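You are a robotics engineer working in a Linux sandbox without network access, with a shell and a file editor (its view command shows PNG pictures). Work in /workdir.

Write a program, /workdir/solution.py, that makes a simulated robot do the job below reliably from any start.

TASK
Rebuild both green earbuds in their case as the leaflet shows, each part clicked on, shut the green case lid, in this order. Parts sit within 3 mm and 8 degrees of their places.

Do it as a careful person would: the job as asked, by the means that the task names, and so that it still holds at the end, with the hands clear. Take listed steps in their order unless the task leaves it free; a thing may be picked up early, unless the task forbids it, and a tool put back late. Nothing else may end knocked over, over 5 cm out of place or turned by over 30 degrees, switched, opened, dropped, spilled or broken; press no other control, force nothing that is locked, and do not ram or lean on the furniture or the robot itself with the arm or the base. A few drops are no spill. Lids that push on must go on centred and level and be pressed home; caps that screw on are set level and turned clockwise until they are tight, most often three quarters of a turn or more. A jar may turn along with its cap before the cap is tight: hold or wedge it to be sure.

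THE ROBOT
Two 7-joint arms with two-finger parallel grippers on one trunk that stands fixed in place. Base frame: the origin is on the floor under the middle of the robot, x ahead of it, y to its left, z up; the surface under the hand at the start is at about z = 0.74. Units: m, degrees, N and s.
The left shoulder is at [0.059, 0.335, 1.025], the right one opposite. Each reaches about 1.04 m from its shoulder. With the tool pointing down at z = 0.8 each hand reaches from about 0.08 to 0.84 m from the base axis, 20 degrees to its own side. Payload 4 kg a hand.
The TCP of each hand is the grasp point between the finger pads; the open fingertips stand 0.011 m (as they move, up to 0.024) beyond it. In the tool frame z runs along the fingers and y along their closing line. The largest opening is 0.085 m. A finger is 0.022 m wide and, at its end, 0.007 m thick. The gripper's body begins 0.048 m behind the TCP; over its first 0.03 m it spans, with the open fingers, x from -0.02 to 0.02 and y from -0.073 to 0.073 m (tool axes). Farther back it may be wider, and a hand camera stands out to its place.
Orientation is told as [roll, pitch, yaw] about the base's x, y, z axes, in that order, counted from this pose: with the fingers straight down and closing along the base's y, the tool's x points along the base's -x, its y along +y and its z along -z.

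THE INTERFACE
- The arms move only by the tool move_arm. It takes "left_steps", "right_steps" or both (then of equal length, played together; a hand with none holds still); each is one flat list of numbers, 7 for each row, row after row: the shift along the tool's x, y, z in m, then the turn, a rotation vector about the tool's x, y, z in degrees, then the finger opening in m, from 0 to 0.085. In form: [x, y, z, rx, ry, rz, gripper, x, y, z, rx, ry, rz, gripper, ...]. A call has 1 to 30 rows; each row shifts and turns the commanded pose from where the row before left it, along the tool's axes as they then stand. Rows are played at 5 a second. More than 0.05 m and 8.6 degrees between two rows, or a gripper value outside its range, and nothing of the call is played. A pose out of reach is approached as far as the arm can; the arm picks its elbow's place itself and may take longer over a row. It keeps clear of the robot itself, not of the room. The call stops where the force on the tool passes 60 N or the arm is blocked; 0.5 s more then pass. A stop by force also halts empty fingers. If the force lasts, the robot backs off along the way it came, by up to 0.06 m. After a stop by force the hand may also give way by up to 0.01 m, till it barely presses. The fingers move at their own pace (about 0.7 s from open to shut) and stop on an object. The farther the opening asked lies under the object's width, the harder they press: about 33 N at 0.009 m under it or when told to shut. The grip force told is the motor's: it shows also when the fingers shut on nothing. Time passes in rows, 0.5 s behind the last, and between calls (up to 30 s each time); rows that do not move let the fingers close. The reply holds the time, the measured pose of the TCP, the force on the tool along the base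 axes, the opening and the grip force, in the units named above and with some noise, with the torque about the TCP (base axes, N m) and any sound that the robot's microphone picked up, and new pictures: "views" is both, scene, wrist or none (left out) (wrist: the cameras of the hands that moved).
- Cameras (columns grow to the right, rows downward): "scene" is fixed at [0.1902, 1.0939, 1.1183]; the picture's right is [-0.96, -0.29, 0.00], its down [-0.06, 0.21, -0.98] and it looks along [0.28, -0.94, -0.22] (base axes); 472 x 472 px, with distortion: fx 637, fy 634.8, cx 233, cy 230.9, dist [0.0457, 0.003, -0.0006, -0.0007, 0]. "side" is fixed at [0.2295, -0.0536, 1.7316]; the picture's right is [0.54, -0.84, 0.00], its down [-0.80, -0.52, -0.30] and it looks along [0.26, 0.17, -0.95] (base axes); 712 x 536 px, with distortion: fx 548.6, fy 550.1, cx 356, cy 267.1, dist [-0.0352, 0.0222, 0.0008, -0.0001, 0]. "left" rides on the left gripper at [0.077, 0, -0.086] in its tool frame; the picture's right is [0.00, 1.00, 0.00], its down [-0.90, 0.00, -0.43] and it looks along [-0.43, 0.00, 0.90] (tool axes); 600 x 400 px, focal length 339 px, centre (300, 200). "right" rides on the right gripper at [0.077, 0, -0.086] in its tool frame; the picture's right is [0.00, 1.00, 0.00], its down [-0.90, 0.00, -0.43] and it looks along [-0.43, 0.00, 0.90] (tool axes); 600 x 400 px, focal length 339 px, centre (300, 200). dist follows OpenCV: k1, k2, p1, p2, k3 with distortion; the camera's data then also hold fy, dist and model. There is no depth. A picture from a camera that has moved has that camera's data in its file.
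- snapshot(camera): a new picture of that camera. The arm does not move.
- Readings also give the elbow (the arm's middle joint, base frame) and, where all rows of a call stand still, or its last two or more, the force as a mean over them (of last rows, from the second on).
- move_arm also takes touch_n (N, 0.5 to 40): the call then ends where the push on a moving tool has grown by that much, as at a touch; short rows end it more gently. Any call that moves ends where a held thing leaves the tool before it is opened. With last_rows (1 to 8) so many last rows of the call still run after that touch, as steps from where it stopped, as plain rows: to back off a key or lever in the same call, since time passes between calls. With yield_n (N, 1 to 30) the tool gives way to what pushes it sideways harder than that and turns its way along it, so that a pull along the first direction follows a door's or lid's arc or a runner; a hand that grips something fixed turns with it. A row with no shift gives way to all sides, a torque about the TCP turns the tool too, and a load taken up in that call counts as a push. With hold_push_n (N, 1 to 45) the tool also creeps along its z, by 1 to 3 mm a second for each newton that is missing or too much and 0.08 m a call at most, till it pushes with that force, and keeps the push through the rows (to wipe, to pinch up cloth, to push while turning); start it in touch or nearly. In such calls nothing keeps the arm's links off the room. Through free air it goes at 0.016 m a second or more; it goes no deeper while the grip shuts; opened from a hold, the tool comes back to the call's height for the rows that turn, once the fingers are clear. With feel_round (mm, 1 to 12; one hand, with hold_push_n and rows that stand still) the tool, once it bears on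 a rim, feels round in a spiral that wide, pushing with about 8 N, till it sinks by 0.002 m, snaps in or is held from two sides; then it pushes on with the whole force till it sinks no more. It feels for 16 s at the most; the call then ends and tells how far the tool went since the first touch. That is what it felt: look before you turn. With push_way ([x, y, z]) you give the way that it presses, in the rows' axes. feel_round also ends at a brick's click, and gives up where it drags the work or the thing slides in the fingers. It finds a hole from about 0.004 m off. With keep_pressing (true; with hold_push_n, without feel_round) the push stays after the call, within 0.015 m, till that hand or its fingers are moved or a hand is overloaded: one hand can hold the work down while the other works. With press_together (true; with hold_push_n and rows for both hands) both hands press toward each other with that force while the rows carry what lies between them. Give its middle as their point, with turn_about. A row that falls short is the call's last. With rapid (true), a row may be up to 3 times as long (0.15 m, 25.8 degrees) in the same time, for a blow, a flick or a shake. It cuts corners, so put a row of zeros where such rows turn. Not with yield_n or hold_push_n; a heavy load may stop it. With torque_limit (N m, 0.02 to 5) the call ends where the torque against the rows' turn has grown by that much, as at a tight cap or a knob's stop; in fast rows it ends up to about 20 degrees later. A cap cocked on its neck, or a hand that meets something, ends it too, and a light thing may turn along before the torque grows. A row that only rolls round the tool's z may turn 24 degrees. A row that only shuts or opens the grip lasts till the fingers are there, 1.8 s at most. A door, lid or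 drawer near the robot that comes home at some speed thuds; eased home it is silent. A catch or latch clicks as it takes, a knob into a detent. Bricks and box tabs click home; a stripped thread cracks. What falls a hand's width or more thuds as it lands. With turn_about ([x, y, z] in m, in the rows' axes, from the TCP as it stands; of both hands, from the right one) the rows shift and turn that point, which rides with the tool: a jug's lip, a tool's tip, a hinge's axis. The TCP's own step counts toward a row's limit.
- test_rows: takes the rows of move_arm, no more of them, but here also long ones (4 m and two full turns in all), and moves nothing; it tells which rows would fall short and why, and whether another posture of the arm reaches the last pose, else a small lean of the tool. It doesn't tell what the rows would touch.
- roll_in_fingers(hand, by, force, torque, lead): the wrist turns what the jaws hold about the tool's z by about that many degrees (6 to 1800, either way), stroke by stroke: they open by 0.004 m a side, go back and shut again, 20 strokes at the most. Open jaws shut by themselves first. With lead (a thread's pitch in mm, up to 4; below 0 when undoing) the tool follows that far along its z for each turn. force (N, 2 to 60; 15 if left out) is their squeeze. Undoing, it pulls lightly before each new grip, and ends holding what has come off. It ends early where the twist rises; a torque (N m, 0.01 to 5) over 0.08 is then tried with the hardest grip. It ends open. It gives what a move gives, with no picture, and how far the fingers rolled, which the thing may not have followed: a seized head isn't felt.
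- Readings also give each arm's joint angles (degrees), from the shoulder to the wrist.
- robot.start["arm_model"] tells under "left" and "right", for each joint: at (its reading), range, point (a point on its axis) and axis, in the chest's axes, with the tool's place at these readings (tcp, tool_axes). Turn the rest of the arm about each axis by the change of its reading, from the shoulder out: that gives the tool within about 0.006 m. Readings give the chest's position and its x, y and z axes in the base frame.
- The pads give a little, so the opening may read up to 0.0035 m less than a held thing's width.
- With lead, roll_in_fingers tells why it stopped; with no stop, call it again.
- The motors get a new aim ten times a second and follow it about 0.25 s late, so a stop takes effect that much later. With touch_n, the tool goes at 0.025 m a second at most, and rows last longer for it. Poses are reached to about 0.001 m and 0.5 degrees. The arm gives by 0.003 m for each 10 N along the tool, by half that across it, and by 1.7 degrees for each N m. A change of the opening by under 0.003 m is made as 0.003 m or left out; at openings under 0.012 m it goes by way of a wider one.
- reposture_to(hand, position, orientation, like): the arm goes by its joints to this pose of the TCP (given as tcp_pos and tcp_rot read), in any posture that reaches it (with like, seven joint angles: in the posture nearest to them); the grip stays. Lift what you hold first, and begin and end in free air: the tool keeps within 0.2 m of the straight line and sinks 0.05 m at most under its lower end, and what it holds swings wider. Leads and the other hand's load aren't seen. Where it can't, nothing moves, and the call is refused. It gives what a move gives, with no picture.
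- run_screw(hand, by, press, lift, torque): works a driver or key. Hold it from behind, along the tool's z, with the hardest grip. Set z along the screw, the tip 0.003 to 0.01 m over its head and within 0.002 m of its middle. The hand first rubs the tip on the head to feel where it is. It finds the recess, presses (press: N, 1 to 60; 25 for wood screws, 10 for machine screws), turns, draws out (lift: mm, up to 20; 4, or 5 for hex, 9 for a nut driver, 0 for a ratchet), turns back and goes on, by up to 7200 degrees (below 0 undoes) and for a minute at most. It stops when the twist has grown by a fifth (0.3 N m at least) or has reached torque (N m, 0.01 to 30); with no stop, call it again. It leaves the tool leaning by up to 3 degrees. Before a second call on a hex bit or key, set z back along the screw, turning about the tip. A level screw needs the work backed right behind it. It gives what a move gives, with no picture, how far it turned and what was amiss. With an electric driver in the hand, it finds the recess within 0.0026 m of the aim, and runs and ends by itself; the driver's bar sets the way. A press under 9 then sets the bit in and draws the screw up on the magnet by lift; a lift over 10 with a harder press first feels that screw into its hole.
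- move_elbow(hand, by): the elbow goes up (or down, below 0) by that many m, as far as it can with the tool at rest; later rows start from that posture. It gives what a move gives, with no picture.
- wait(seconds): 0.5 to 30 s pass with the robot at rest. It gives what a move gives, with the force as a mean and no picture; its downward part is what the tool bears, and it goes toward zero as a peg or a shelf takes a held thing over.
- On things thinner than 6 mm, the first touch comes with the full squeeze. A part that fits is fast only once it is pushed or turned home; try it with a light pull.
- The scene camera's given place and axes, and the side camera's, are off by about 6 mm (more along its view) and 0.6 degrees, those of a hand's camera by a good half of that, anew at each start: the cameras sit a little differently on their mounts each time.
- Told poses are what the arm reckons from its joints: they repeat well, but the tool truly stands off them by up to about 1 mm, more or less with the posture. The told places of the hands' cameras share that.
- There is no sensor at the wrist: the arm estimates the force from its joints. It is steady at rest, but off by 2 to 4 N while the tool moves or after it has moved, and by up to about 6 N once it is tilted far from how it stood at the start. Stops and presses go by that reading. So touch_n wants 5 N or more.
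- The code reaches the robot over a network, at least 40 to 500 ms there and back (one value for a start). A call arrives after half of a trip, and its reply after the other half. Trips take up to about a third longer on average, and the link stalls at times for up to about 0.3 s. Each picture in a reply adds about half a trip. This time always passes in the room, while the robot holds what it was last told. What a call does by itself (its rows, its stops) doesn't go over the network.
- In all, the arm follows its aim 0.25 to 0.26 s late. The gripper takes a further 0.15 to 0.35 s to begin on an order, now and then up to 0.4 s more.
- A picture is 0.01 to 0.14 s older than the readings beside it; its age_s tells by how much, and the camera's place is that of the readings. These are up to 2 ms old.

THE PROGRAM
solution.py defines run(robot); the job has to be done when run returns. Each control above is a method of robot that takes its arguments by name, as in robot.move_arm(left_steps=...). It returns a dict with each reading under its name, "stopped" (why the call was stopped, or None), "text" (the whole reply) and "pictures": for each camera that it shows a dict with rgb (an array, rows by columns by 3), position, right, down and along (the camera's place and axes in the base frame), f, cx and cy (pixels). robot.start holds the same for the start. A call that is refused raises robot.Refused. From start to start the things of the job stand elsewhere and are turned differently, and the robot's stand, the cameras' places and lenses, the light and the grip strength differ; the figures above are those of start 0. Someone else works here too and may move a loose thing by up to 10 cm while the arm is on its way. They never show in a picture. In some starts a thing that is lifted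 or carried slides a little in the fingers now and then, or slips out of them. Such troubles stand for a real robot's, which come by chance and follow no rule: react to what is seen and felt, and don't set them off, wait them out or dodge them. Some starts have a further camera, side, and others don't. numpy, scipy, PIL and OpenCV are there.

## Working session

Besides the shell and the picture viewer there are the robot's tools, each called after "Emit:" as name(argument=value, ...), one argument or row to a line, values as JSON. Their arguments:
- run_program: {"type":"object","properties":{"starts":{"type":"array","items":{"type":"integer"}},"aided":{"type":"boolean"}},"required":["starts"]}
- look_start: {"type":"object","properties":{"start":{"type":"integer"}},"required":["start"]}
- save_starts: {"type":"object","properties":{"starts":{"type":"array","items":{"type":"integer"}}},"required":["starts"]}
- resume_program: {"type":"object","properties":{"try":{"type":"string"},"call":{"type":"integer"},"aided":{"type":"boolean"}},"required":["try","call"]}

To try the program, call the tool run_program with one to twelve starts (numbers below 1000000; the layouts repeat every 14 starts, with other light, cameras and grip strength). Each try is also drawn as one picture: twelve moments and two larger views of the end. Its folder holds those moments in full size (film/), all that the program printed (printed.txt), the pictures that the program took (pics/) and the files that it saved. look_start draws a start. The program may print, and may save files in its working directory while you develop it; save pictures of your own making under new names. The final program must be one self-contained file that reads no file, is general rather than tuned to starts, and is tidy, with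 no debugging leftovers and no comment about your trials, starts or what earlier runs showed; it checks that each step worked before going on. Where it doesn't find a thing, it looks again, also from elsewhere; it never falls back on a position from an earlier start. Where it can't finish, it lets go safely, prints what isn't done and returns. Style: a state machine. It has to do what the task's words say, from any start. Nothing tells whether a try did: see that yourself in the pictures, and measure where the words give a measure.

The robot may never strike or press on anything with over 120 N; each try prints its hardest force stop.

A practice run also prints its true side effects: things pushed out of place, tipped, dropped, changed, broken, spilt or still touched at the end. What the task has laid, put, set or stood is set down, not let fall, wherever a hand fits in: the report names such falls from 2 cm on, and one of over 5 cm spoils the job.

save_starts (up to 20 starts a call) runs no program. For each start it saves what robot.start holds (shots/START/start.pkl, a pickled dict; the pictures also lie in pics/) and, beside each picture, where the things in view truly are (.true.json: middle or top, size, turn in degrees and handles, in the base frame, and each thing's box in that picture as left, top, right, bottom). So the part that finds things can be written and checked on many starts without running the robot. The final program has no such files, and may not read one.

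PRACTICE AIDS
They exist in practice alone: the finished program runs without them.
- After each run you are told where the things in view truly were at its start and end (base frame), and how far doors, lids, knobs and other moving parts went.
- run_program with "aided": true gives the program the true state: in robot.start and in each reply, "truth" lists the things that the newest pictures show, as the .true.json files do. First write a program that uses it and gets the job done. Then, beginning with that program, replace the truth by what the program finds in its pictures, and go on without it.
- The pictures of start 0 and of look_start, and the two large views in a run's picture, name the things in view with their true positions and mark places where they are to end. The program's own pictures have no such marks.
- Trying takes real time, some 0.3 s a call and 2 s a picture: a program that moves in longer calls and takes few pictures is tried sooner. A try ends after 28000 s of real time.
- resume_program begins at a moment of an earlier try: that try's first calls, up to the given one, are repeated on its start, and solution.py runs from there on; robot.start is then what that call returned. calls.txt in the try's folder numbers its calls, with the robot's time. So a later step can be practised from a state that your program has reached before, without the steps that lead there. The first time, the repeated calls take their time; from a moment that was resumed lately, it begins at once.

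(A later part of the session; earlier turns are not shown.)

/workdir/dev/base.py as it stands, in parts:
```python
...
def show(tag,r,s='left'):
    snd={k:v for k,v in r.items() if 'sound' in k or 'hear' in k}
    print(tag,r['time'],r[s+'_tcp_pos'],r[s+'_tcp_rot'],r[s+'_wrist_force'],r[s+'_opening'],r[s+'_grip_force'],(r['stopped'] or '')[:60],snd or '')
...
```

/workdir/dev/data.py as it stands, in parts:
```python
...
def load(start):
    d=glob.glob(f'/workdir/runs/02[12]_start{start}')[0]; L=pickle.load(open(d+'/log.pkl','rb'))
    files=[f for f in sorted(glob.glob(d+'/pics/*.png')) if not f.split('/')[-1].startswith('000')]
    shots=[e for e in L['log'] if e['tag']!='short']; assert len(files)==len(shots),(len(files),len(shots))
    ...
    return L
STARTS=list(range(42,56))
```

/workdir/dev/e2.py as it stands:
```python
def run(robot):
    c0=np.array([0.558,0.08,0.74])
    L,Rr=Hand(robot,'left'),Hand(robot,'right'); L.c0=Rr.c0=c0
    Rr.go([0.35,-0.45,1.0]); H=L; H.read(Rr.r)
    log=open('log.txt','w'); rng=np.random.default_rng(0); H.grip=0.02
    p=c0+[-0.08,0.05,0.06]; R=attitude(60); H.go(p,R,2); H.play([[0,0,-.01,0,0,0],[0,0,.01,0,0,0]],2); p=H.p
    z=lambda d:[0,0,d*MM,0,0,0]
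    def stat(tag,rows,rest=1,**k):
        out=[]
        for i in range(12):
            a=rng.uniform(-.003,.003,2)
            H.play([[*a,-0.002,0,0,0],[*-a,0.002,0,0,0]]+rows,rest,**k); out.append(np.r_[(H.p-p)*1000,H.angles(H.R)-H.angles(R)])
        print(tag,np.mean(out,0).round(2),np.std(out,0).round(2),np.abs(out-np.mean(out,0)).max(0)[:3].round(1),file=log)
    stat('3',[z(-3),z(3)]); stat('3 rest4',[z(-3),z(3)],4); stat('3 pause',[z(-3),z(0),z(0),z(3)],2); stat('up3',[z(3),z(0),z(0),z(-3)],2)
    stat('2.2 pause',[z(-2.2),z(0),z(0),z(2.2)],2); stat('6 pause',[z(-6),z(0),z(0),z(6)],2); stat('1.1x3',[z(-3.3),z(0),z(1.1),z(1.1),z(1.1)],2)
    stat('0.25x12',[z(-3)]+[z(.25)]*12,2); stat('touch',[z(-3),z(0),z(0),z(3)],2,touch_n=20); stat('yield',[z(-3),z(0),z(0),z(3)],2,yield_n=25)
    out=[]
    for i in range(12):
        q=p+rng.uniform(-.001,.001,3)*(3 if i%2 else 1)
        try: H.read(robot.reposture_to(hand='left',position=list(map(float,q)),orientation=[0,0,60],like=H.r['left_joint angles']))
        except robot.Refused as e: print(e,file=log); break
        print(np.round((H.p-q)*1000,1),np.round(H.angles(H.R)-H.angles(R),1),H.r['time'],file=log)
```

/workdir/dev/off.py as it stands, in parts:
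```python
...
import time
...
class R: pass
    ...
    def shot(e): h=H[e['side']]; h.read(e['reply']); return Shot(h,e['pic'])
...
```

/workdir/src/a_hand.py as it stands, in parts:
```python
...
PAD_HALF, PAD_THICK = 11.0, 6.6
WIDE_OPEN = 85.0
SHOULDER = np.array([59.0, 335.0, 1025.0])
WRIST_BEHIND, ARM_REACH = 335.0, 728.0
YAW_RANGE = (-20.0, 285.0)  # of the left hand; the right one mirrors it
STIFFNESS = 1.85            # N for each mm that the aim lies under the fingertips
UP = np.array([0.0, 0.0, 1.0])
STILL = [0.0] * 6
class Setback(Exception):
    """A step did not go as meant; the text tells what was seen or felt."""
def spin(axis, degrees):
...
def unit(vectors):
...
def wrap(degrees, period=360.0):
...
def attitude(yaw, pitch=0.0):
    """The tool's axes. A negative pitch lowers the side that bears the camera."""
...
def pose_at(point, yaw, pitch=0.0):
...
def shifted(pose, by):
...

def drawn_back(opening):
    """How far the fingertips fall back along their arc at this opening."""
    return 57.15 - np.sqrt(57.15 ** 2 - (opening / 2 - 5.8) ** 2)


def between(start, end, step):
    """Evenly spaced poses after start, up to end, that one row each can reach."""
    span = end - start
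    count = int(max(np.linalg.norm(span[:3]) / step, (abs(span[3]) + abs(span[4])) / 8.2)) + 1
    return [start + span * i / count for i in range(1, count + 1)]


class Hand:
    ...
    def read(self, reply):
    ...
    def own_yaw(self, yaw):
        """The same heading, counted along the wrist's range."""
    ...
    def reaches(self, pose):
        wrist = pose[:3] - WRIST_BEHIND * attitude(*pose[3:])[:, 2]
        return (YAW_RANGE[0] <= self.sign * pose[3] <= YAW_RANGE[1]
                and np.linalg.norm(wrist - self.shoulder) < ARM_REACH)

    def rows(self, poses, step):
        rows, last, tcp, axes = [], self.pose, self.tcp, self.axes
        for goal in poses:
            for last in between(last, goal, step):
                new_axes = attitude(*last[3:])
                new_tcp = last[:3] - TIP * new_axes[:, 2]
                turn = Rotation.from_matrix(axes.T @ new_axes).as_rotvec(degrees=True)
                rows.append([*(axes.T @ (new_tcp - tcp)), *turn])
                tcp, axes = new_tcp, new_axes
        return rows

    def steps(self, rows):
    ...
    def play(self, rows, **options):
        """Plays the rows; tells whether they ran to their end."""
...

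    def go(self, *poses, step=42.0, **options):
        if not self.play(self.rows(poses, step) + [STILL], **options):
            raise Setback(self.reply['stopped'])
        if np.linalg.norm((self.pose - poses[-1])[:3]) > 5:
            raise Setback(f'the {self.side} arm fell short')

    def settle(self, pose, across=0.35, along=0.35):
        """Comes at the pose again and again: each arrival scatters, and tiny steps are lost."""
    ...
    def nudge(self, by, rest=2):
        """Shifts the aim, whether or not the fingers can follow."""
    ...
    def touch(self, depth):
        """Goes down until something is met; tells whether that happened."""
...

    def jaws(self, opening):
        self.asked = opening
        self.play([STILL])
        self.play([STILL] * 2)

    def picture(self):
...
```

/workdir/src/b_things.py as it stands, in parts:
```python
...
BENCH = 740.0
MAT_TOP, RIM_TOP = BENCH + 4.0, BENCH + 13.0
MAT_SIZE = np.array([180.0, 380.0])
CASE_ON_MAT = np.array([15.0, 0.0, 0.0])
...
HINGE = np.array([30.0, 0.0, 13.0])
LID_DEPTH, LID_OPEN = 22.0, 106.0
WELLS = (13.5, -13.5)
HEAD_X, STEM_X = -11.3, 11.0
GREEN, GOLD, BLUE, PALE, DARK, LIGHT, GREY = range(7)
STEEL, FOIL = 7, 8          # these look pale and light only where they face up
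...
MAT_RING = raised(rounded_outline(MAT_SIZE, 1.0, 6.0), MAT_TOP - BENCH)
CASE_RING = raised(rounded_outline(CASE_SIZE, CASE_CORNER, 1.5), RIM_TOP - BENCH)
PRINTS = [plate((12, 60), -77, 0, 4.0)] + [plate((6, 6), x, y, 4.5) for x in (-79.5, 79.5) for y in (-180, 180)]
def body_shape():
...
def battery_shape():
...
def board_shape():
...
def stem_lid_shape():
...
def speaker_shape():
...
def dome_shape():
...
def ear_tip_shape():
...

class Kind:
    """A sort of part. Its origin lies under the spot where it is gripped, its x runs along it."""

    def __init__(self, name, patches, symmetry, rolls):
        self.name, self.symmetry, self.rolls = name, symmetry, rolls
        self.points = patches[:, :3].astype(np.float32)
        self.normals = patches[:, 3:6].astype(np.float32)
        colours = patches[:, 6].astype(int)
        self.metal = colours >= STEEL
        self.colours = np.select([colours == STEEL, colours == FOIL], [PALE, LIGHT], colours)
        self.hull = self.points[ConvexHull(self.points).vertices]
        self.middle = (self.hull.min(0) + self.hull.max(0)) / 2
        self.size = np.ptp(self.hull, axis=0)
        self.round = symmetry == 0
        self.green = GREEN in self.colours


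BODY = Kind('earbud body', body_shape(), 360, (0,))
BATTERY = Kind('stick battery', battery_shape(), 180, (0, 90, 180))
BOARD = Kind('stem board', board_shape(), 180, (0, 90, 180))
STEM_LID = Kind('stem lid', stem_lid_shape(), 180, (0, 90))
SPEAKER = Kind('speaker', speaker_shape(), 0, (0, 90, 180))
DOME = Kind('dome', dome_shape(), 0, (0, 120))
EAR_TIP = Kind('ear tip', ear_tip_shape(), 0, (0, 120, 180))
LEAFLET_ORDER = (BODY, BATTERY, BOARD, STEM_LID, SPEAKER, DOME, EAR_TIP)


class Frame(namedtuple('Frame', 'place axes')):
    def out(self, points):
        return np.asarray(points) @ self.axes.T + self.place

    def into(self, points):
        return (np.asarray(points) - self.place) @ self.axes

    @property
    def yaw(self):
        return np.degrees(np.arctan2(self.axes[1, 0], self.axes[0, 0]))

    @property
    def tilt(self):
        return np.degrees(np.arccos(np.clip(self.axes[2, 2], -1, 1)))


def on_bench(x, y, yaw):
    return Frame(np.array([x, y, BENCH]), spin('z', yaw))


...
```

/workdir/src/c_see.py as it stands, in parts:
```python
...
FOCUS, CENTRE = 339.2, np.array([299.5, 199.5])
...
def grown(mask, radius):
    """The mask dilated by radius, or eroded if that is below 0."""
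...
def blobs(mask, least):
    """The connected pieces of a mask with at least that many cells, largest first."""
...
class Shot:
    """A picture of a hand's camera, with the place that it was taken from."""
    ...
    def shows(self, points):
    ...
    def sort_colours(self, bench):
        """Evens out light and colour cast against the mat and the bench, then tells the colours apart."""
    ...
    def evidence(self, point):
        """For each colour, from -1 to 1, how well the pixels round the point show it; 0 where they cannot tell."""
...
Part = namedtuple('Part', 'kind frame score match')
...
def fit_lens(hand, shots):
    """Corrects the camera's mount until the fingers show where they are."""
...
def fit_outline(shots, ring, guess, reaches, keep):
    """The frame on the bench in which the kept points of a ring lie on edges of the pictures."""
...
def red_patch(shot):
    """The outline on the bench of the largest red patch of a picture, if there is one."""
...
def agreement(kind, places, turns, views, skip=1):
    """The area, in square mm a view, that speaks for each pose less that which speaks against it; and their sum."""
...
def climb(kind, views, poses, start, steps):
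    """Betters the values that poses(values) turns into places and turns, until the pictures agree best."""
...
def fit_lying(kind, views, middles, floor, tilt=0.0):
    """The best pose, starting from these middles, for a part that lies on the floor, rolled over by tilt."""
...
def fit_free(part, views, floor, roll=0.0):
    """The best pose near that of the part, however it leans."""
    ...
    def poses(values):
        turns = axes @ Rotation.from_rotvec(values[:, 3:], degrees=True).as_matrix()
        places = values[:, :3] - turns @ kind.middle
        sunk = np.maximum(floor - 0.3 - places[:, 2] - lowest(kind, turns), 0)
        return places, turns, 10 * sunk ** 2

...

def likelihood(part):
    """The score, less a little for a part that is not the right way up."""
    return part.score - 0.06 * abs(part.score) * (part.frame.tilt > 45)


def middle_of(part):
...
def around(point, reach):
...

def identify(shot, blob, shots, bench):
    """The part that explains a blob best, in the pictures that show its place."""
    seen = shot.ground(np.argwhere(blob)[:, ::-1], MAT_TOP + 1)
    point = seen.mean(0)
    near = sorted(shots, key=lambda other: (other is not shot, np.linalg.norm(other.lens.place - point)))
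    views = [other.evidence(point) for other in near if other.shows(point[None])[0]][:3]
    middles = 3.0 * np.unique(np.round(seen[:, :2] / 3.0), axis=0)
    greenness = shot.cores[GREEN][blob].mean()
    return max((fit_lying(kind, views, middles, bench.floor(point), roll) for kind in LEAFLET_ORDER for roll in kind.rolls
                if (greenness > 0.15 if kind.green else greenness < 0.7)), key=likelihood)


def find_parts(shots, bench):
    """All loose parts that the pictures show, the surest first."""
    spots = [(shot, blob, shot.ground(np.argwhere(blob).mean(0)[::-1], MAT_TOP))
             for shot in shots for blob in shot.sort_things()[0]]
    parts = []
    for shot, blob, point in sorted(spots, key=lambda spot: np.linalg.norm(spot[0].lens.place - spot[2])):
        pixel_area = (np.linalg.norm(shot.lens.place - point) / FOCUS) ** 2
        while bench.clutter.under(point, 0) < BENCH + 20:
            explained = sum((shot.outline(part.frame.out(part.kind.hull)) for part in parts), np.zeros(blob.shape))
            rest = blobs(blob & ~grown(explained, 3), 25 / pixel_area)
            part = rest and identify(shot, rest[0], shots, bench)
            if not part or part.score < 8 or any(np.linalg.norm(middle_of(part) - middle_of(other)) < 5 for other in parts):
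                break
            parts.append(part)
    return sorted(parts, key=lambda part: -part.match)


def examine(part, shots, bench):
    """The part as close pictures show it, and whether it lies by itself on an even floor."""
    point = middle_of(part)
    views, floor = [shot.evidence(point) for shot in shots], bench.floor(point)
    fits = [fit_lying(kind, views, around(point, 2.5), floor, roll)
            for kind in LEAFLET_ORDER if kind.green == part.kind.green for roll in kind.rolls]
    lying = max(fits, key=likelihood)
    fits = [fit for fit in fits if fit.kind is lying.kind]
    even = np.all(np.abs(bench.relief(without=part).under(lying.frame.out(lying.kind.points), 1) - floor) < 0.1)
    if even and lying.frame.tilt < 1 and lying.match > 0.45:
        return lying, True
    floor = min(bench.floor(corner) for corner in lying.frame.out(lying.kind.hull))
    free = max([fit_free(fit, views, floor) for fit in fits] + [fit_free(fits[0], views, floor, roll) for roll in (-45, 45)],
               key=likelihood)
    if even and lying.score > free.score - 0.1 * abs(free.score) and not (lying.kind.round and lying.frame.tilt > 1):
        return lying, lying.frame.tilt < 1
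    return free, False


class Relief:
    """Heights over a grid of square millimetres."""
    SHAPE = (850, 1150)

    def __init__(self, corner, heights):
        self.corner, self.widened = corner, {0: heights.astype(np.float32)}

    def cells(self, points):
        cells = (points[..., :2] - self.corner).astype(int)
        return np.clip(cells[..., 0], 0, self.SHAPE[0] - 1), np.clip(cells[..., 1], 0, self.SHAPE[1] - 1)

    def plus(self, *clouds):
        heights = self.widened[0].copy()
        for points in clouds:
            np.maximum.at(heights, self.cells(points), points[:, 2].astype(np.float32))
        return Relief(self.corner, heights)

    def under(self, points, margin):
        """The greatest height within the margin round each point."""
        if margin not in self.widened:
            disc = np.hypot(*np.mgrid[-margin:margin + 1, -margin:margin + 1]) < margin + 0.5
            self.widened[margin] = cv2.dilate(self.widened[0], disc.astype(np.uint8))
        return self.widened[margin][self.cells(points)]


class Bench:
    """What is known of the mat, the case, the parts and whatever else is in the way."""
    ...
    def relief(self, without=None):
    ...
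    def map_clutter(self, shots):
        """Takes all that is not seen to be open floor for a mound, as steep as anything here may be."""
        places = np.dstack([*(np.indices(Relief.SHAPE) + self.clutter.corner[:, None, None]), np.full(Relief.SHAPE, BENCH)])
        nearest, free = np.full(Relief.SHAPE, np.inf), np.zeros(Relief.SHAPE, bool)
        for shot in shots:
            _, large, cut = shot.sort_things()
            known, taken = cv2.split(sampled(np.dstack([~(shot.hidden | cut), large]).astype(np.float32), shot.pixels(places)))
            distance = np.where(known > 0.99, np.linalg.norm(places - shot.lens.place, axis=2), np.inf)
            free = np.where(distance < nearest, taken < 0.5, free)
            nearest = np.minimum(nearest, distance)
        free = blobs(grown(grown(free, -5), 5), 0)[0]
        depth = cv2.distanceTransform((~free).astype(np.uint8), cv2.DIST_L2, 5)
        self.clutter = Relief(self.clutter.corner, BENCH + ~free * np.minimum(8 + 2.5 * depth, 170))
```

View /workdir/v/a.png

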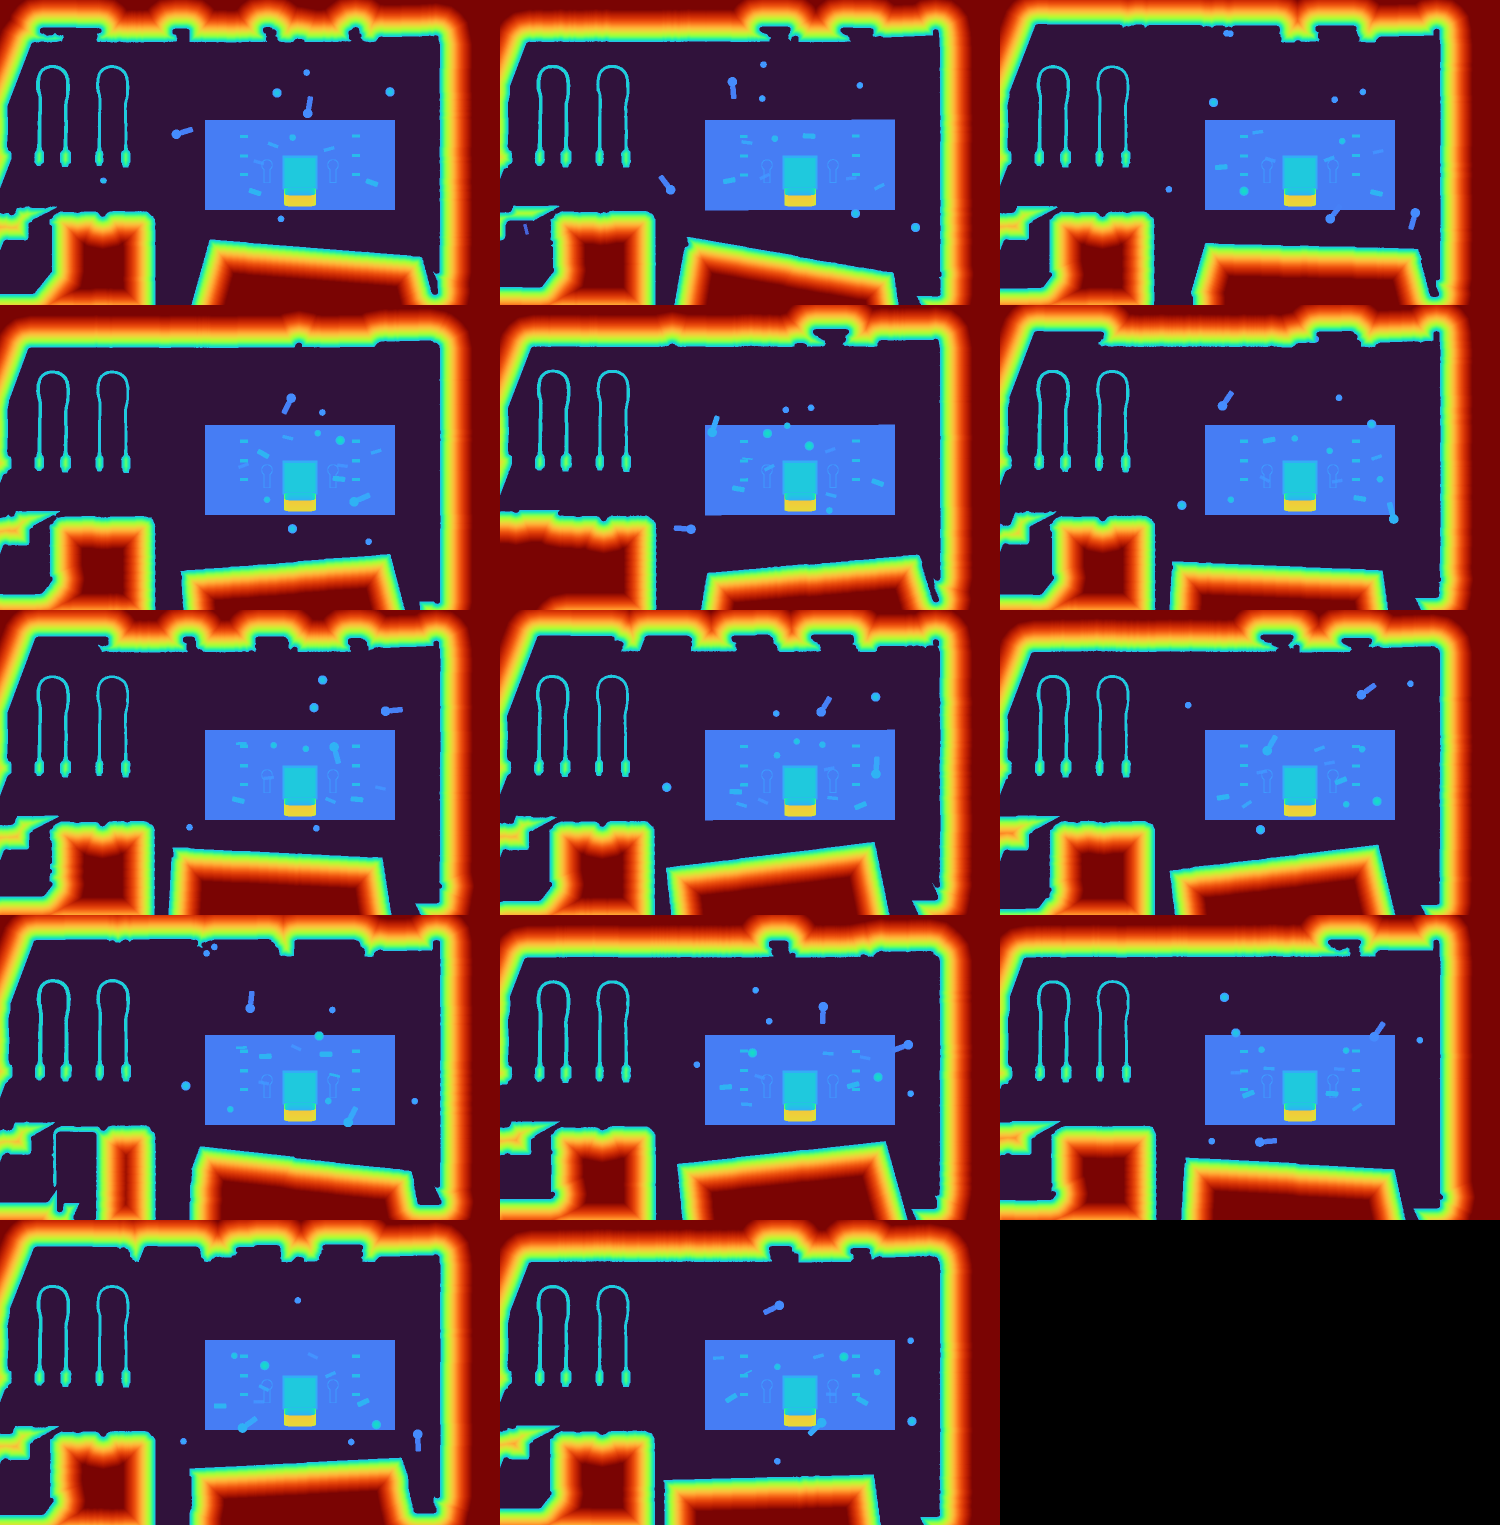

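```bash
cd /workdir; python3 - <<'E'
p='src/b_things.py'; s=open(p).read()
s=s.replace("        self.green = GREEN in self.colours\n","        self.mark = next(colour for colour in (GREEN, BLUE, LIGHT) if colour in self.colours or colour == LIGHT)\n")
s=s.replace("(0, 120, 180))","(0, 123, 180))")
open(p,'w').write(s)
p='src/c_see.py'; s=open(p).read()
s=s.replace('''    greenness = shot.cores[GREEN][blob].mean()
    return max((fit_lying(kind, views, middles, bench.floor(point), roll) for kind in LEAFLET_ORDER for roll in kind.rolls
                if (greenness > 0.15 if kind.green else greenness < 0.7)), key=likelihood)
''','''    for mark in (GREEN, BLUE, LIGHT):
        if shot.cores[mark][blob].mean() > 0.2:
            return max(lying_fits(mark, views, middles, bench.floor(point)), key=likelihood)
''')
s=s.replace('''def identify(shot''','''def lying_fits(mark, views, middles, floor):
    return [fit_lying(kind, views, middles, floor, roll) for kind in LEAFLET_ORDER if kind.mark == mark for roll in kind.rolls]


def identify(shot''')
s=s.replace("part.score < 8 or any","part.score < -10 or any")
a=s.index("def examine"); b=s.index("class Relief")
s=s[:a]+'''def examine(part, shots, bench):
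    """The part as close pictures show it, and whether it stands upright by itself on an even floor."""
    point = middle_of(part)
    views, floor = [shot.evidence(point) for shot in shots], bench.floor(point)
    fits = lying_fits(part.kind.mark, views, around(point, 2.5), floor)
    lying = max(fits, key=likelihood)
    if np.all(np.abs(bench.relief(without=part).under(lying.frame.out(lying.kind.points), 1) - floor) < 0.1):
        upright = lying.frame.tilt < 1
        return (lying if upright or not lying.kind.round else fit_free(lying, views, floor)), upright
    fits = [fit for fit in fits if fit.kind is lying.kind]
    floor = min(bench.floor(corner) for corner in lying.frame.out(lying.kind.hull))
    leaning = [fit_free(fit, views, floor) for fit in fits] + [fit_free(fits[0], views, floor, roll) for roll in (-45, 45)]
    return max(leaning, key=likelihood), False


'''+s[b:]
s=s.replace("return places, turns, 10 * sunk ** 2","lean = np.degrees(np.arccos(np.clip(turns[:, 2] @ part.frame.axes[2], -1, 1)))\n        return places, turns, 10 * sunk ** 2 + 0.002 * abs(part.score) * np.hypot(lean, 2)")
s=s.replace("return part.score - 0.06 * abs","return part.score - 0.1 * abs")
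s=s.replace("free = blobs(grown(grown(free, -5), 5), 0)[0]","free &= grown(blobs(grown(free, -15), 0)[0], 21)")
open(p,'w').write(s)
E
cd dev; python3 t11.py | grep -v "m0.[6-9].*t0$" | cut -c1-110 | grep -v "T0 ->  False t[0-9] " 
```

```text
42 0.7 0.9 4.5 n=18/14
    extra speaker [-95.   7.  10.] s4 m0.25
    extra speaker [-266. -446.    3.] s7 m0.09
    extra speaker [-267. -412.    3.] s1 m0.01
    extra ear tip [-333. -255.    4.] s-0 m0.00
    extra speaker [-276. -523.    3.] s-0 m0.00
   look soft ear tip [  17. -392.    5.] T123 ->  False t130 [-0.5 -0.1  0.2] s80 m0.89
   look stem board [-21. -82.   7.] T9 ->  False t9 [0.3 0.3 0.3] s64 m0.81
43 0.6 0.8 3.2 n=14/14
    stem board [ 12. 103.   5.] T0 -> stem board d0.3 s15 m0.23 t0
    stem board [  8. -71.   8.] T14 -> stem board d0.8 s7 m0.12 t0
   look stem board [  8. -71.   8.] T14 ->  False t15 [-0.1  0.7  0.1] s57 m0.76
   look earbud dome [ 81. 110.   9.] T18 ->  False t15 [ 0.   1.2 -0.8] s136 m0.96
44 0.7 0.9 5.0 n=19/14
    stem board [-42. 156.   5.] T0 -> stem board d0.4 s17 m0.34 t0
    stem board [-27. -59.   6.] T32 -> stem board d1.4 s25 m0.38 t180
    extra speaker [-279. -147.    3.] s9 m0.11
    extra speaker [-278. -140.    3.] s8 m0.10
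    extra stick battery [-334. -350.    2.] s-0 m0.00
    extra ear tip [-412.  198.    4.] s-0 m0.00
    extra speaker [-246. -149.    3.] s-0 m0.00
   look earbud body [81. 68.  5.] T10 ->  False t9 [ 0.1 -0.1  0.9] s417 m0.97
   look stem board [-27. -59.   6.] T32 ->  False t32 [ 0.8 -0.2  0.9] s62 m0.87
45 0.6 0.8 3.6 n=14/14
    stem board [ -24. -113.    5.] T0 -> stem board d0.1 s25 m0.39 t0
   look stick battery [-52. 152.   6.] T0 ->  True t0 [0.2 0.4 0. ] s19 m0.20
   look stem board [-24.  85.   6.] T22 ->  False t17 [-0.5 -0.3  1.2] s72 m0.90
   look stem lid [ 1. 77.  9.] T9 ->  False t3 [ 0.4 -0.4 -0.4] s141 m1.00
   look earbud dome [102. -15.   7.] T0 -> stem lid True t0 [-1.7 -0.3 -4. ] s4 m0.30
46 0.6 0.9 3.4 n=14/14
    stem board [ -39. -104.    7.] T90 -> stem board d2.6 s18 m0.44 t90
   look stick battery [-19. -62.   8.] T11 ->  False t10 [ 0.7  0.1 -0.4] s74 m0.90
   look stem board [ -39. -104.    7.] T90 ->  False t87 [ 1.5 -0.2  1.1] s12 m0.36
   look earbud dome [-88. -65.  11.] T0 ->  True t0 [ 0.9 -0.7 -0.8] s55 m0.23
47 0.6 0.8 6.3 n=25/14
    stick battery [-77. -10.   6.] T0 -> speaker d1.5 s16 m0.23 t180
    stem board [  3. -69.   8.] T0 -> stem board d1.4 s21 m0.32 t0
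    extra ear tip [  95. -622.    5.] s41 m0.88
    extra ear tip [  98. -601.    5.] s33 m0.67
    extra speaker [-276.   21.    3.] s11 m0.13
    extra stick battery [-86. -12.   6.] s6 m0.13
    extra speaker [-277.   32.    3.] s8 m0.10
    extra speaker [-266.  -43.    3.] s7 m0.09
    extra speaker [-96.  19.  10.] s1 m0.03
    extra speaker [-344.   -4.    3.] s-0 m0.00
    extra speaker [-306.   78.    6.] s-0 m0.00
    extra speaker [-95.   6.  10.] s-6 m-0.24
    extra stick battery [-93.  -0.   7.] s-5 m-0.33
   look stem board [ 7. 74.  7.] T12 ->  False t14 [0.2 0.6 0.7] s65 m0.85
   look earbud dome [-109.  142.   10.] T23 ->  False t21 [ 0.6  0.6 -0.3] s219 m0.98
48 0.6 0.8 4.5 n=19/14
    extra stick battery [-324. -187.    2.] s-0 m0.00
    extra speaker [-260. -591.    3.] s-0 m0.00
    extra speaker [-265. -600.    3.] s-0 m0.00
    extra stick battery [-274. -549.    2.] s-0 m0.00
    extra stick battery [-231. -584.    2.] s-0 m0.00
   look stick battery [ -79. -117.    7.] T90 ->  False t91 [ 0.  -0.4  0.3] s44 m0.90
   look stem board [-10. -62.   7.] T10 ->  False t9 [ 0.2 -0.8  0.4] s62 m0.83
49 0.6 0.7 4.4 n=19/14
    stem board [-27.  59.   6.] T32 -> stem board d0.2 s20 m0.30 t0
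    extra stick battery [-303.  -51.    3.] s2 m0.10
    extra speaker [-304. -450.    3.] s-0 m0.00
    extra speaker [-297. -145.    3.] s-0 m0.00
    extra stick battery [-206. -110.    2.] s-0 m0.00
    extra speaker [-314.  -32.    3.] s-0 m0.00
   look stick battery [32. 66.  6.] T180 ->  False t180 [-0.2  0.2  0. ] s77 m0.84
   look stem board [-27.  59.   6.] T32 ->  False t29 [0.6 0.2 0.3] s60 m0.86
50 0.6 0.8 3.6 n=15/14
    stem board [-39.  59.   5.] T0 -> stem board d0.4 s17 m0.30 t0
    extra speaker [-256.  229.    3.] s-0 m0.00
   look stem lid [-4. 82.  8.] T7 ->  False t2 [-0.2 -1.2  1. ] s201 m0.99
   look stem board [-21. -76.   7.] T14 ->  False t13 [-0.1 -0.7  1.1] s68 m0.91
51 0.6 0.9 6.5 n=24/14
    stem board [-79.  -8.   5.] T0 -> stem board d0.5 s17 m0.26 t0
    stem board [ -8. -73.   7.] T15 -> stem board d0.1 s10 m0.16 t0
    extra speaker [-280. -171.    3.] s11 m0.14
    extra speaker [-267. -187.    3.] s10 m0.13
    extra speaker [-280. -141.    3.] s8 m0.10
    extra speaker [-281. -187.    3.] s5 m0.05
    extra speaker [-279. -149.    3.] s4 m0.05
    extra ear tip [-93.  -2.   8.] s0 m0.00
    extra stick battery [-307. -341.    2.] s-0 m0.00
    extra stick battery [-328. -356.    2.] s-0 m0.00
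    extra stick battery [-86.  20.   6.] s-0 m0.00
    extra speaker [-281. -157.    3.] s-3 m-0.03
   look stick battery [ -78. -118.    7.] T90 ->  False t90 [-0.3  0.2 -0.1] s50 m0.94
   look stem board [ -8. -73.   7.] T15 ->  False t14 [0.3 0.3 1.4] s67 m0.89
52 0.6 0.9 3.5 n=14/14
    stem board [-59. 130.   5.] T0 -> stem board d1.2 s10 m0.18 t0
    stem board [-22. -81.   7.] T9 -> stem board d0.3 s26 m0.40 t0
   look earbud body [-83. 203.   5.] T7 ->  False t6 [ 0.   0.2 -0.4] s456 m0.99
   look stem board [-22. -81.   7.] T9 ->  False t10 [0.4 0.3 0.1] s58 m0.72
   look stem lid [  -2. -149.    7.] T0 ->  True t0 [0.6 0.2 0. ] s44 m0.21
53 0.6 0.9 3.6 n=14/14
    stem board [ -30. -128.    9.] T21 -> stem board d0.8 s14 m0.22 t0
   look earbud body [-113.  155.    5.] T9 ->  False t6 [ 0.3 -0.5  0.6] s465 m0.99
   look earbud dome [-110. -129.    9.] T20 ->  False t19 [0.1 0.5 0.2] s220 m0.99
   look stem board [ -30. -128.    9.] T21 ->  False t22 [-0.2  0.4 -0.2] s60 m0.86
54 0.7 1.0 5.0 n=18/14
    stem board [-73.  26.   5.] T0 -> stem board d0.5 s21 m0.37 t0
    extra ear tip [  85. -524.    4.] s60 m0.65
    extra ear tip [-93. -24.   8.] s1 m0.07
    extra stick battery [-306. -355.    2.] s-0 m0.00
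    extra stick battery [-332. -370.    2.] s-0 m0.00
   look stick battery [ -9. -72.   8.] T17 ->  False t13 [ 0.1 -0.6 -0.3] s76 m0.91
   look stem board [ 18. -82.   6.] T8 ->  False t9 [ 0.3 -0.5  0.7] s65 m0.85
55 0.7 1.0 4.4 n=16/15
    stem board [ -42. -106.    9.] T34 -> stem board d2.5 s19 m0.52 t90
    stem board [-29. 122.   5.] T0 -> speaker d34.4 s23 m0.41 t0
    extra stem board [-268.  265.    5.] s-0 m0.00
    extra stem board [ 37. 296.   7.] s-0 m0.00
   look earbud body [68. 35.  6.] T0 ->  False t10 [ 1.2  0.2 -0.6] s115 m0.99
   look stem board [ -42. -106.    9.] T34 ->  False t39 [0.1 0.2 0.1] s66 m0.88
```

```bash
cd /workdir; python3 - <<'E'
p='src/c_see.py'; s=open(p).read()
s=s.replace("""        while bench.clutter.under(point, 0) < BENCH + 20:""","""        while bench.clutter.under(point, 7) < BENCH + 24 and shot.shows(point[None])[0]:""")
s=s.replace("""            if not part or part.score < -10 or any(np.linalg.norm(middle_of(part) - middle_of(other)) < 5 for other in parts):
                break
""","""            if (not part or part.match < (-0.2 if part.kind is BOARD else 0.18) or abs(part.score) < 1
                    or any(np.linalg.norm(middle_of(part) - middle_of(other)) < 5 for other in parts)):
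                break
""")
s=s.replace("        free &= grown(blobs","        free &= (np.abs(self.mat.into(places)[..., :2]) < MAT_SIZE / 2 + 275).all(2)\n        free &= grown(blobs")
s=s.replace('''def likelihood(part):''','''def fit_shifted(part, views, ways, axis):
    """The part shifted along the ways and turned about the axis, as fits best; also the shifts and the turn."""
    def poses(values):
        turns = Rotation.from_rotvec(values[:, -1:] * axis, degrees=True).as_matrix() @ part.frame.axes
        return part.frame.place + values[:, :-1] @ ways, turns, 0.15 * np.hypot(values[:, -1], 1)

    trials = np.array([(*shifts, 0) for shifts in product(np.arange(-6.0, 6.1), repeat=len(ways))])
    start = trials[np.argmax(agreement(part.kind, *poses(trials)[:2], views, skip=3)[0])]
    fit = climb(part.kind, views, poses, start, np.array([0.25] * len(ways) + [1.5]))
    turn = Rotation.from_matrix(fit.frame.axes @ part.frame.axes.T).as_rotvec(degrees=True) @ axis
    return fit, ways @ (fit.frame.place - part.frame.place), turn


def likelihood(part):''')
open(p,'w').write(s)

p='src/a_hand.py'; s=open(p).read()
s=s.replace("def between(start, end, step):","def between(start, end, step, turn=8.2):").replace("(abs(span[3]) + abs(span[4])) / 8.2))","(abs(span[3]) + abs(span[4])) / turn))")
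s=s.replace("WRIST_BEHIND, ARM_REACH = 335.0, 728.0","WRIST_BEHIND, ARM_REACH = 335.0, (300.0, 722.0)\nUSUAL_POSTURE = [-10.0, 30.0, -45.0, 83.0, 21.0, 75.0, 145.0]")
s=s.replace("and np.linalg.norm(wrist - self.shoulder) < ARM_REACH)","and ARM_REACH[0] < np.linalg.norm(wrist - self.shoulder) < ARM_REACH[1])")
s=s.replace('''    def rows(self, poses, step):''','''    def can(self, poses):
        """Asks the robot whether the arm would get through these poses."""
        rows = [row for row in self.rows(poses, 400.0, 80.0) if row is not STILL]
        return len(rows) <= 30 and 'every row is in reach' in self.robot.test_rows(**self.steps(rows))['text']

    def rows(self, poses, step, turn=8.2):
        """Rows through the poses, with a rest at each so that no corner is cut."""''').replace("for last in between(last, goal, step):","for last in between(last, goal, step, turn):")
s=s.replace("""                tcp, axes = new_tcp, new_axes
""","""                tcp, axes = new_tcp, new_axes
            rows.append(STILL)
""")
s=s.replace("def go(self, *poses, step=42.0, **options):\n        if not self.play(self.rows(poses, step) + [STILL], **options):","def go(self, *poses, step=36.0, **options):\n        if not self.play(self.rows(poses, step), **options):")
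s=s.replace('''def drawn_back''','''def at_least(pose, height):
    return shifted(pose, max(0.0, height - pose[2]) * UP)


def drawn_back''')
s=s.replace('''    def jaws(self''','''    def press(self, force):
        """Bears down harder step by step, until something snaps or the force is reached."""
        for _ in range(int(force / 2) + 3):
            if 'snap' in self.sounds or self.push > force:
                break
            self.nudge(-1.6 * UP)

    def ease(self):
        """Takes the aim back up to where the fingers are."""
        if self.push > 3:
            self.nudge((self.push - 2) / STIFFNESS * UP, rest=1)

    def holds(self):
        return self.squeeze > 2.0 and self.opening > 1.5

    def jaws(self''')
open(p,'w').write(s)

p='src/b_things.py'; s=open(p).read()
a=s.index("class Kind"); b=s.index("LEAFLET_ORDER =")
s=s[:a]+'''class Kind:
    """A sort of part. Its origin lies under the spot where it is gripped, its x runs along it."""

    def __init__(self, name, patches, symmetry, rolls, seat, recipe):
        self.name, self.symmetry, self.rolls, self.seat, self.recipe = name, symmetry, rolls, seat, recipe
        self.points = patches[:, :3].astype(np.float32)
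        self.normals = patches[:, 3:6].astype(np.float32)
        colours = patches[:, 6].astype(int)
        self.metal = colours >= STEEL
        self.colours = np.select([colours == STEEL, colours == FOIL], [PALE, LIGHT], colours)
        self.mark = GREEN if GREEN in colours else BLUE if BLUE in colours else LIGHT
        self.hull = self.points[ConvexHull(self.points).vertices]
        self.middle = (self.hull.min(0) + self.hull.max(0)) / 2
        self.size = np.ptp(self.hull, axis=0)
        self.round = symmetry == 0
        self.handle = self.points[:, 0] > -12.8


# How a part is held to go in: the openings before, on and after it, the height of the fingertips
# over its foot, the lean of the tool, and the force with which it is pushed in while still held.
Recipe = namedtuple('Recipe', 'opening squeeze release lift pitch push')

BODY = Kind('earbud body', body_shape(), 360, (0,), (STEM_X, 9), Recipe(20, 6.5, 19, 1.1, 0, 4))
BATTERY = Kind('stick battery', battery_shape(), 180, (0, 90, 180), (STEM_X, 11), Recipe(13, 4.7, 14, 0.9, 0, 5))
BOARD = Kind('stem board', board_shape(), 180, (0, 90, 180), (STEM_X, 15), Recipe(13, 4.7, 14, 0, -12, 6))
STEM_LID = Kind('stem lid', stem_lid_shape(), 180, (0, 90), (STEM_X, 13), Recipe(18, 6.5, 21, 1.3, 0, 13))
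SPEAKER = Kind('speaker', speaker_shape(), 0, (0, 90, 180), (HEAD_X, 12), Recipe(22, 9, 20, 3.0, 0, 9))
DOME = Kind('dome', dome_shape(), 0, (0, 120), (HEAD_X, 14), Recipe(28, 14, 23.5, 3.3, 0, 13))
EAR_TIP = Kind('ear tip', ear_tip_shape(), 0, (0, 123, 180), (HEAD_X, 23), Recipe(22, 8, 20, 2.0, 0, 10))
'''+s[b:]
s=s.replace('''    @property
    def yaw(self):''','''    def carrying(self, other):
        """Where the other frame is, given in this one."""
        return Frame(self.out(other.place), self.axes @ other.axes)

    def seeing(self, other):
        """The other frame, given in this one."""
        return Frame(self.into(other.place), self.axes.T @ other.axes)

    @property
    def yaw(self):''')
s=s.replace("def on_bench(",'''def tool_at(pose):
    return Frame(pose[:3], attitude(*pose[3:]))


def on_bench(''')
open(p,'w').write(s)
E
cat > src/d_plan.py <<'E'


# -------------------------------------------------------------------------------------- planning

CARRY = 38.0                # height of the fingertips over the bench on the way
GATE = np.array([-75.0, 0.0, CARRY])    # in front of the case, over the bare mat
PITCHES = (-35, -22, -12, 0, 12, 22, 35, 48, 62)

Grip = namedtuple('Grip', 'hand pose opening squeeze floor lift held')


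def hand_points(opening, fingers=True):
    """The hand as a stack of level slices, in the tool's frame."""
    half = opening / 2
    slices = [(0, -11, 11, half + 7), (16, -11, 11, half + 7)] * fingers
    slices += [(33, -11, 11, half + 7), (40, -15, 15, half + 19), (47, -15, 15, half + 31), (68, -20, 20, max(half + 31, 55)),
               (88, -20, 20, 71), (98, 30, 95, 48), (102, -46, 46, 66), (150, -48, 95, 55), (220, -50, 50, 50)]
    return np.array([(x, y, -height) for height, low, high, side in slices
                     for x in np.linspace(low, high, int((high - low) / 10) + 2)
                     for y in np.linspace(-side, side, int(side / 5) + 2)])


def pad_points(width, opening):
    """The ends and edges of both pads, all the way from open to shut on a part, in the tool's frame."""
    profile = [(x, 0.0) for x in np.linspace(-PAD_HALF, PAD_HALF, 16)]
    profile += [(side * PAD_HALF, -height) for side in (-1, 1) for height in np.arange(1.5, 34, 2)]
    return np.array([(x, side * y, z) for x, z in profile for side in (-1, 1)
                     for y in np.arange(opening / 2 + PAD_THICK, width / 2, -1.6)])


def is_clear(relief, cloud, pose, headroom=5.0):
    points = tool_at(pose).out(cloud)
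    return bool(np.all(points[:, 2] > relief.under(points, 7) + headroom))


def find_route(hand, start, goal, cloud, relief, case):
    """Poses that lead up from start, clear of everything and as low as may be, to a pose over the goal."""
    corners = case.out([(-80, 0, 0), (-80, 95, 0), (-80, -95, 0), (15, 105, 0), (15, -105, 0), (100, 105, 0), (100, -105, 0)])
    legs = {}

    def passable(a, b):
        key = (*a, *b)
        if key not in legs:
            legs[key] = all(hand.reaches(pose) and is_clear(relief, cloud, pose) for pose in [a] + between(a, b, 12.0))
        return legs[key]

    for height in BENCH + np.array([CARRY, 48, 65, 90, 130, 185]):
        first, last = at_least(start, height), at_least(goal, height)
        early, late = ([pose_at([*corner[:2], height], *end[3:]) for corner in corners] for end in (start, goal))
        detours = [[early[a], late[a], late[b]] for a, b in product(range(len(corners)), repeat=2)]
        detours += [[early[a], early[b], late[b]] for a, b in product(range(len(corners)), repeat=2) if a != b]
        routes = [np.array([first, *detour, last]) for detour in [[]] + detours]
        for route in sorted(routes, key=lambda route: np.linalg.norm(np.diff(route[:, :3], axis=0), axis=1).sum()):
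            if all(passable(a, b) for a, b in zip(route, route[1:])):
                return [route[0]] + [b for a, b in zip(route, route[1:]) if np.abs(a - b).max() > 0.1]
    return None


def lens_over(hand, place, relief=None):
    """A pose that brings the camera to this place, leaning no more than the arm's reach asks."""
    for pitch in (0, -10, -20, -30):
        pose = pose_at(place - attitude(0, pitch) @ hand.lens_place, 0, pitch)
        if hand.reaches(pose) and (relief is None or is_clear(relief, hand_points(WIDE_OPEN), pose)):
            return pose
    return None


def look_poses(hand, part, relief):
    """Poses from which the camera sees a part, the best first, each with its line of sight."""
    point, cloud, options = middle_of(part), hand_points(WIDE_OPEN), []
    spots = part.frame.out(part.kind.middle + np.outer([-0.45, 0, 0.45], [part.kind.size[0], 0, 0]))
    for yaw, pitch, distance, pixel in product(hand.sign * np.array([0, 45, 90, 135, 180, 270]), (0, -12, -25),
                                               (158, 205, 265), ((155, 85), (445, 85), (300, 240))):
        axes = attitude(yaw, pitch)
        sight = axes @ hand.lens_axes @ unit(np.append(pixel - CENTRE, FOCUS))
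        pose = pose_at(point - distance * sight - axes @ hand.lens_place, yaw, pitch)
        if hand.reaches(pose) and is_clear(relief, cloud, pose, 8.0):
            rays = spots[:, None] - np.arange(1.0, 110)[:, None] * sight
            blocked = (relief.under(rays, 0) > rays[..., 2] + 1).any(1).mean()
            slant = np.degrees(np.arccos(-sight[2]))
            if blocked < 0.7:
                options.append((distance / 50 + abs(yaw) / 50 - pitch / 12 + max(0, slant - 35) / 6 + 5 * blocked, pose, sight))
    return [option[1:] for option in sorted(options, key=lambda option: option[0])]


def grip_point(kind):
    """Where in the tool's frame a part's origin is when it is held by its recipe."""
    return np.array([PAD_HALF if kind.recipe.pitch else 0.0, 0.0, kind.recipe.lift])


def seating_pose(kind, well, case, held=None):
    """The pose at which the hand holds a part in its seat."""
    axes = attitude(case.yaw, kind.recipe.pitch)
    seat = case.out([kind.seat[0], well, kind.seat[1]])
    return pose_at(seat - axes @ (grip_point(kind) if held is None else held), case.yaw, kind.recipe.pitch)


def serves_case(hand, kind, case):
    return all(hand.reaches(shifted(seating_pose(kind, well, case), [4, 0, 30])) for well in WELLS)


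def recipe_grips(hand, part, relief):
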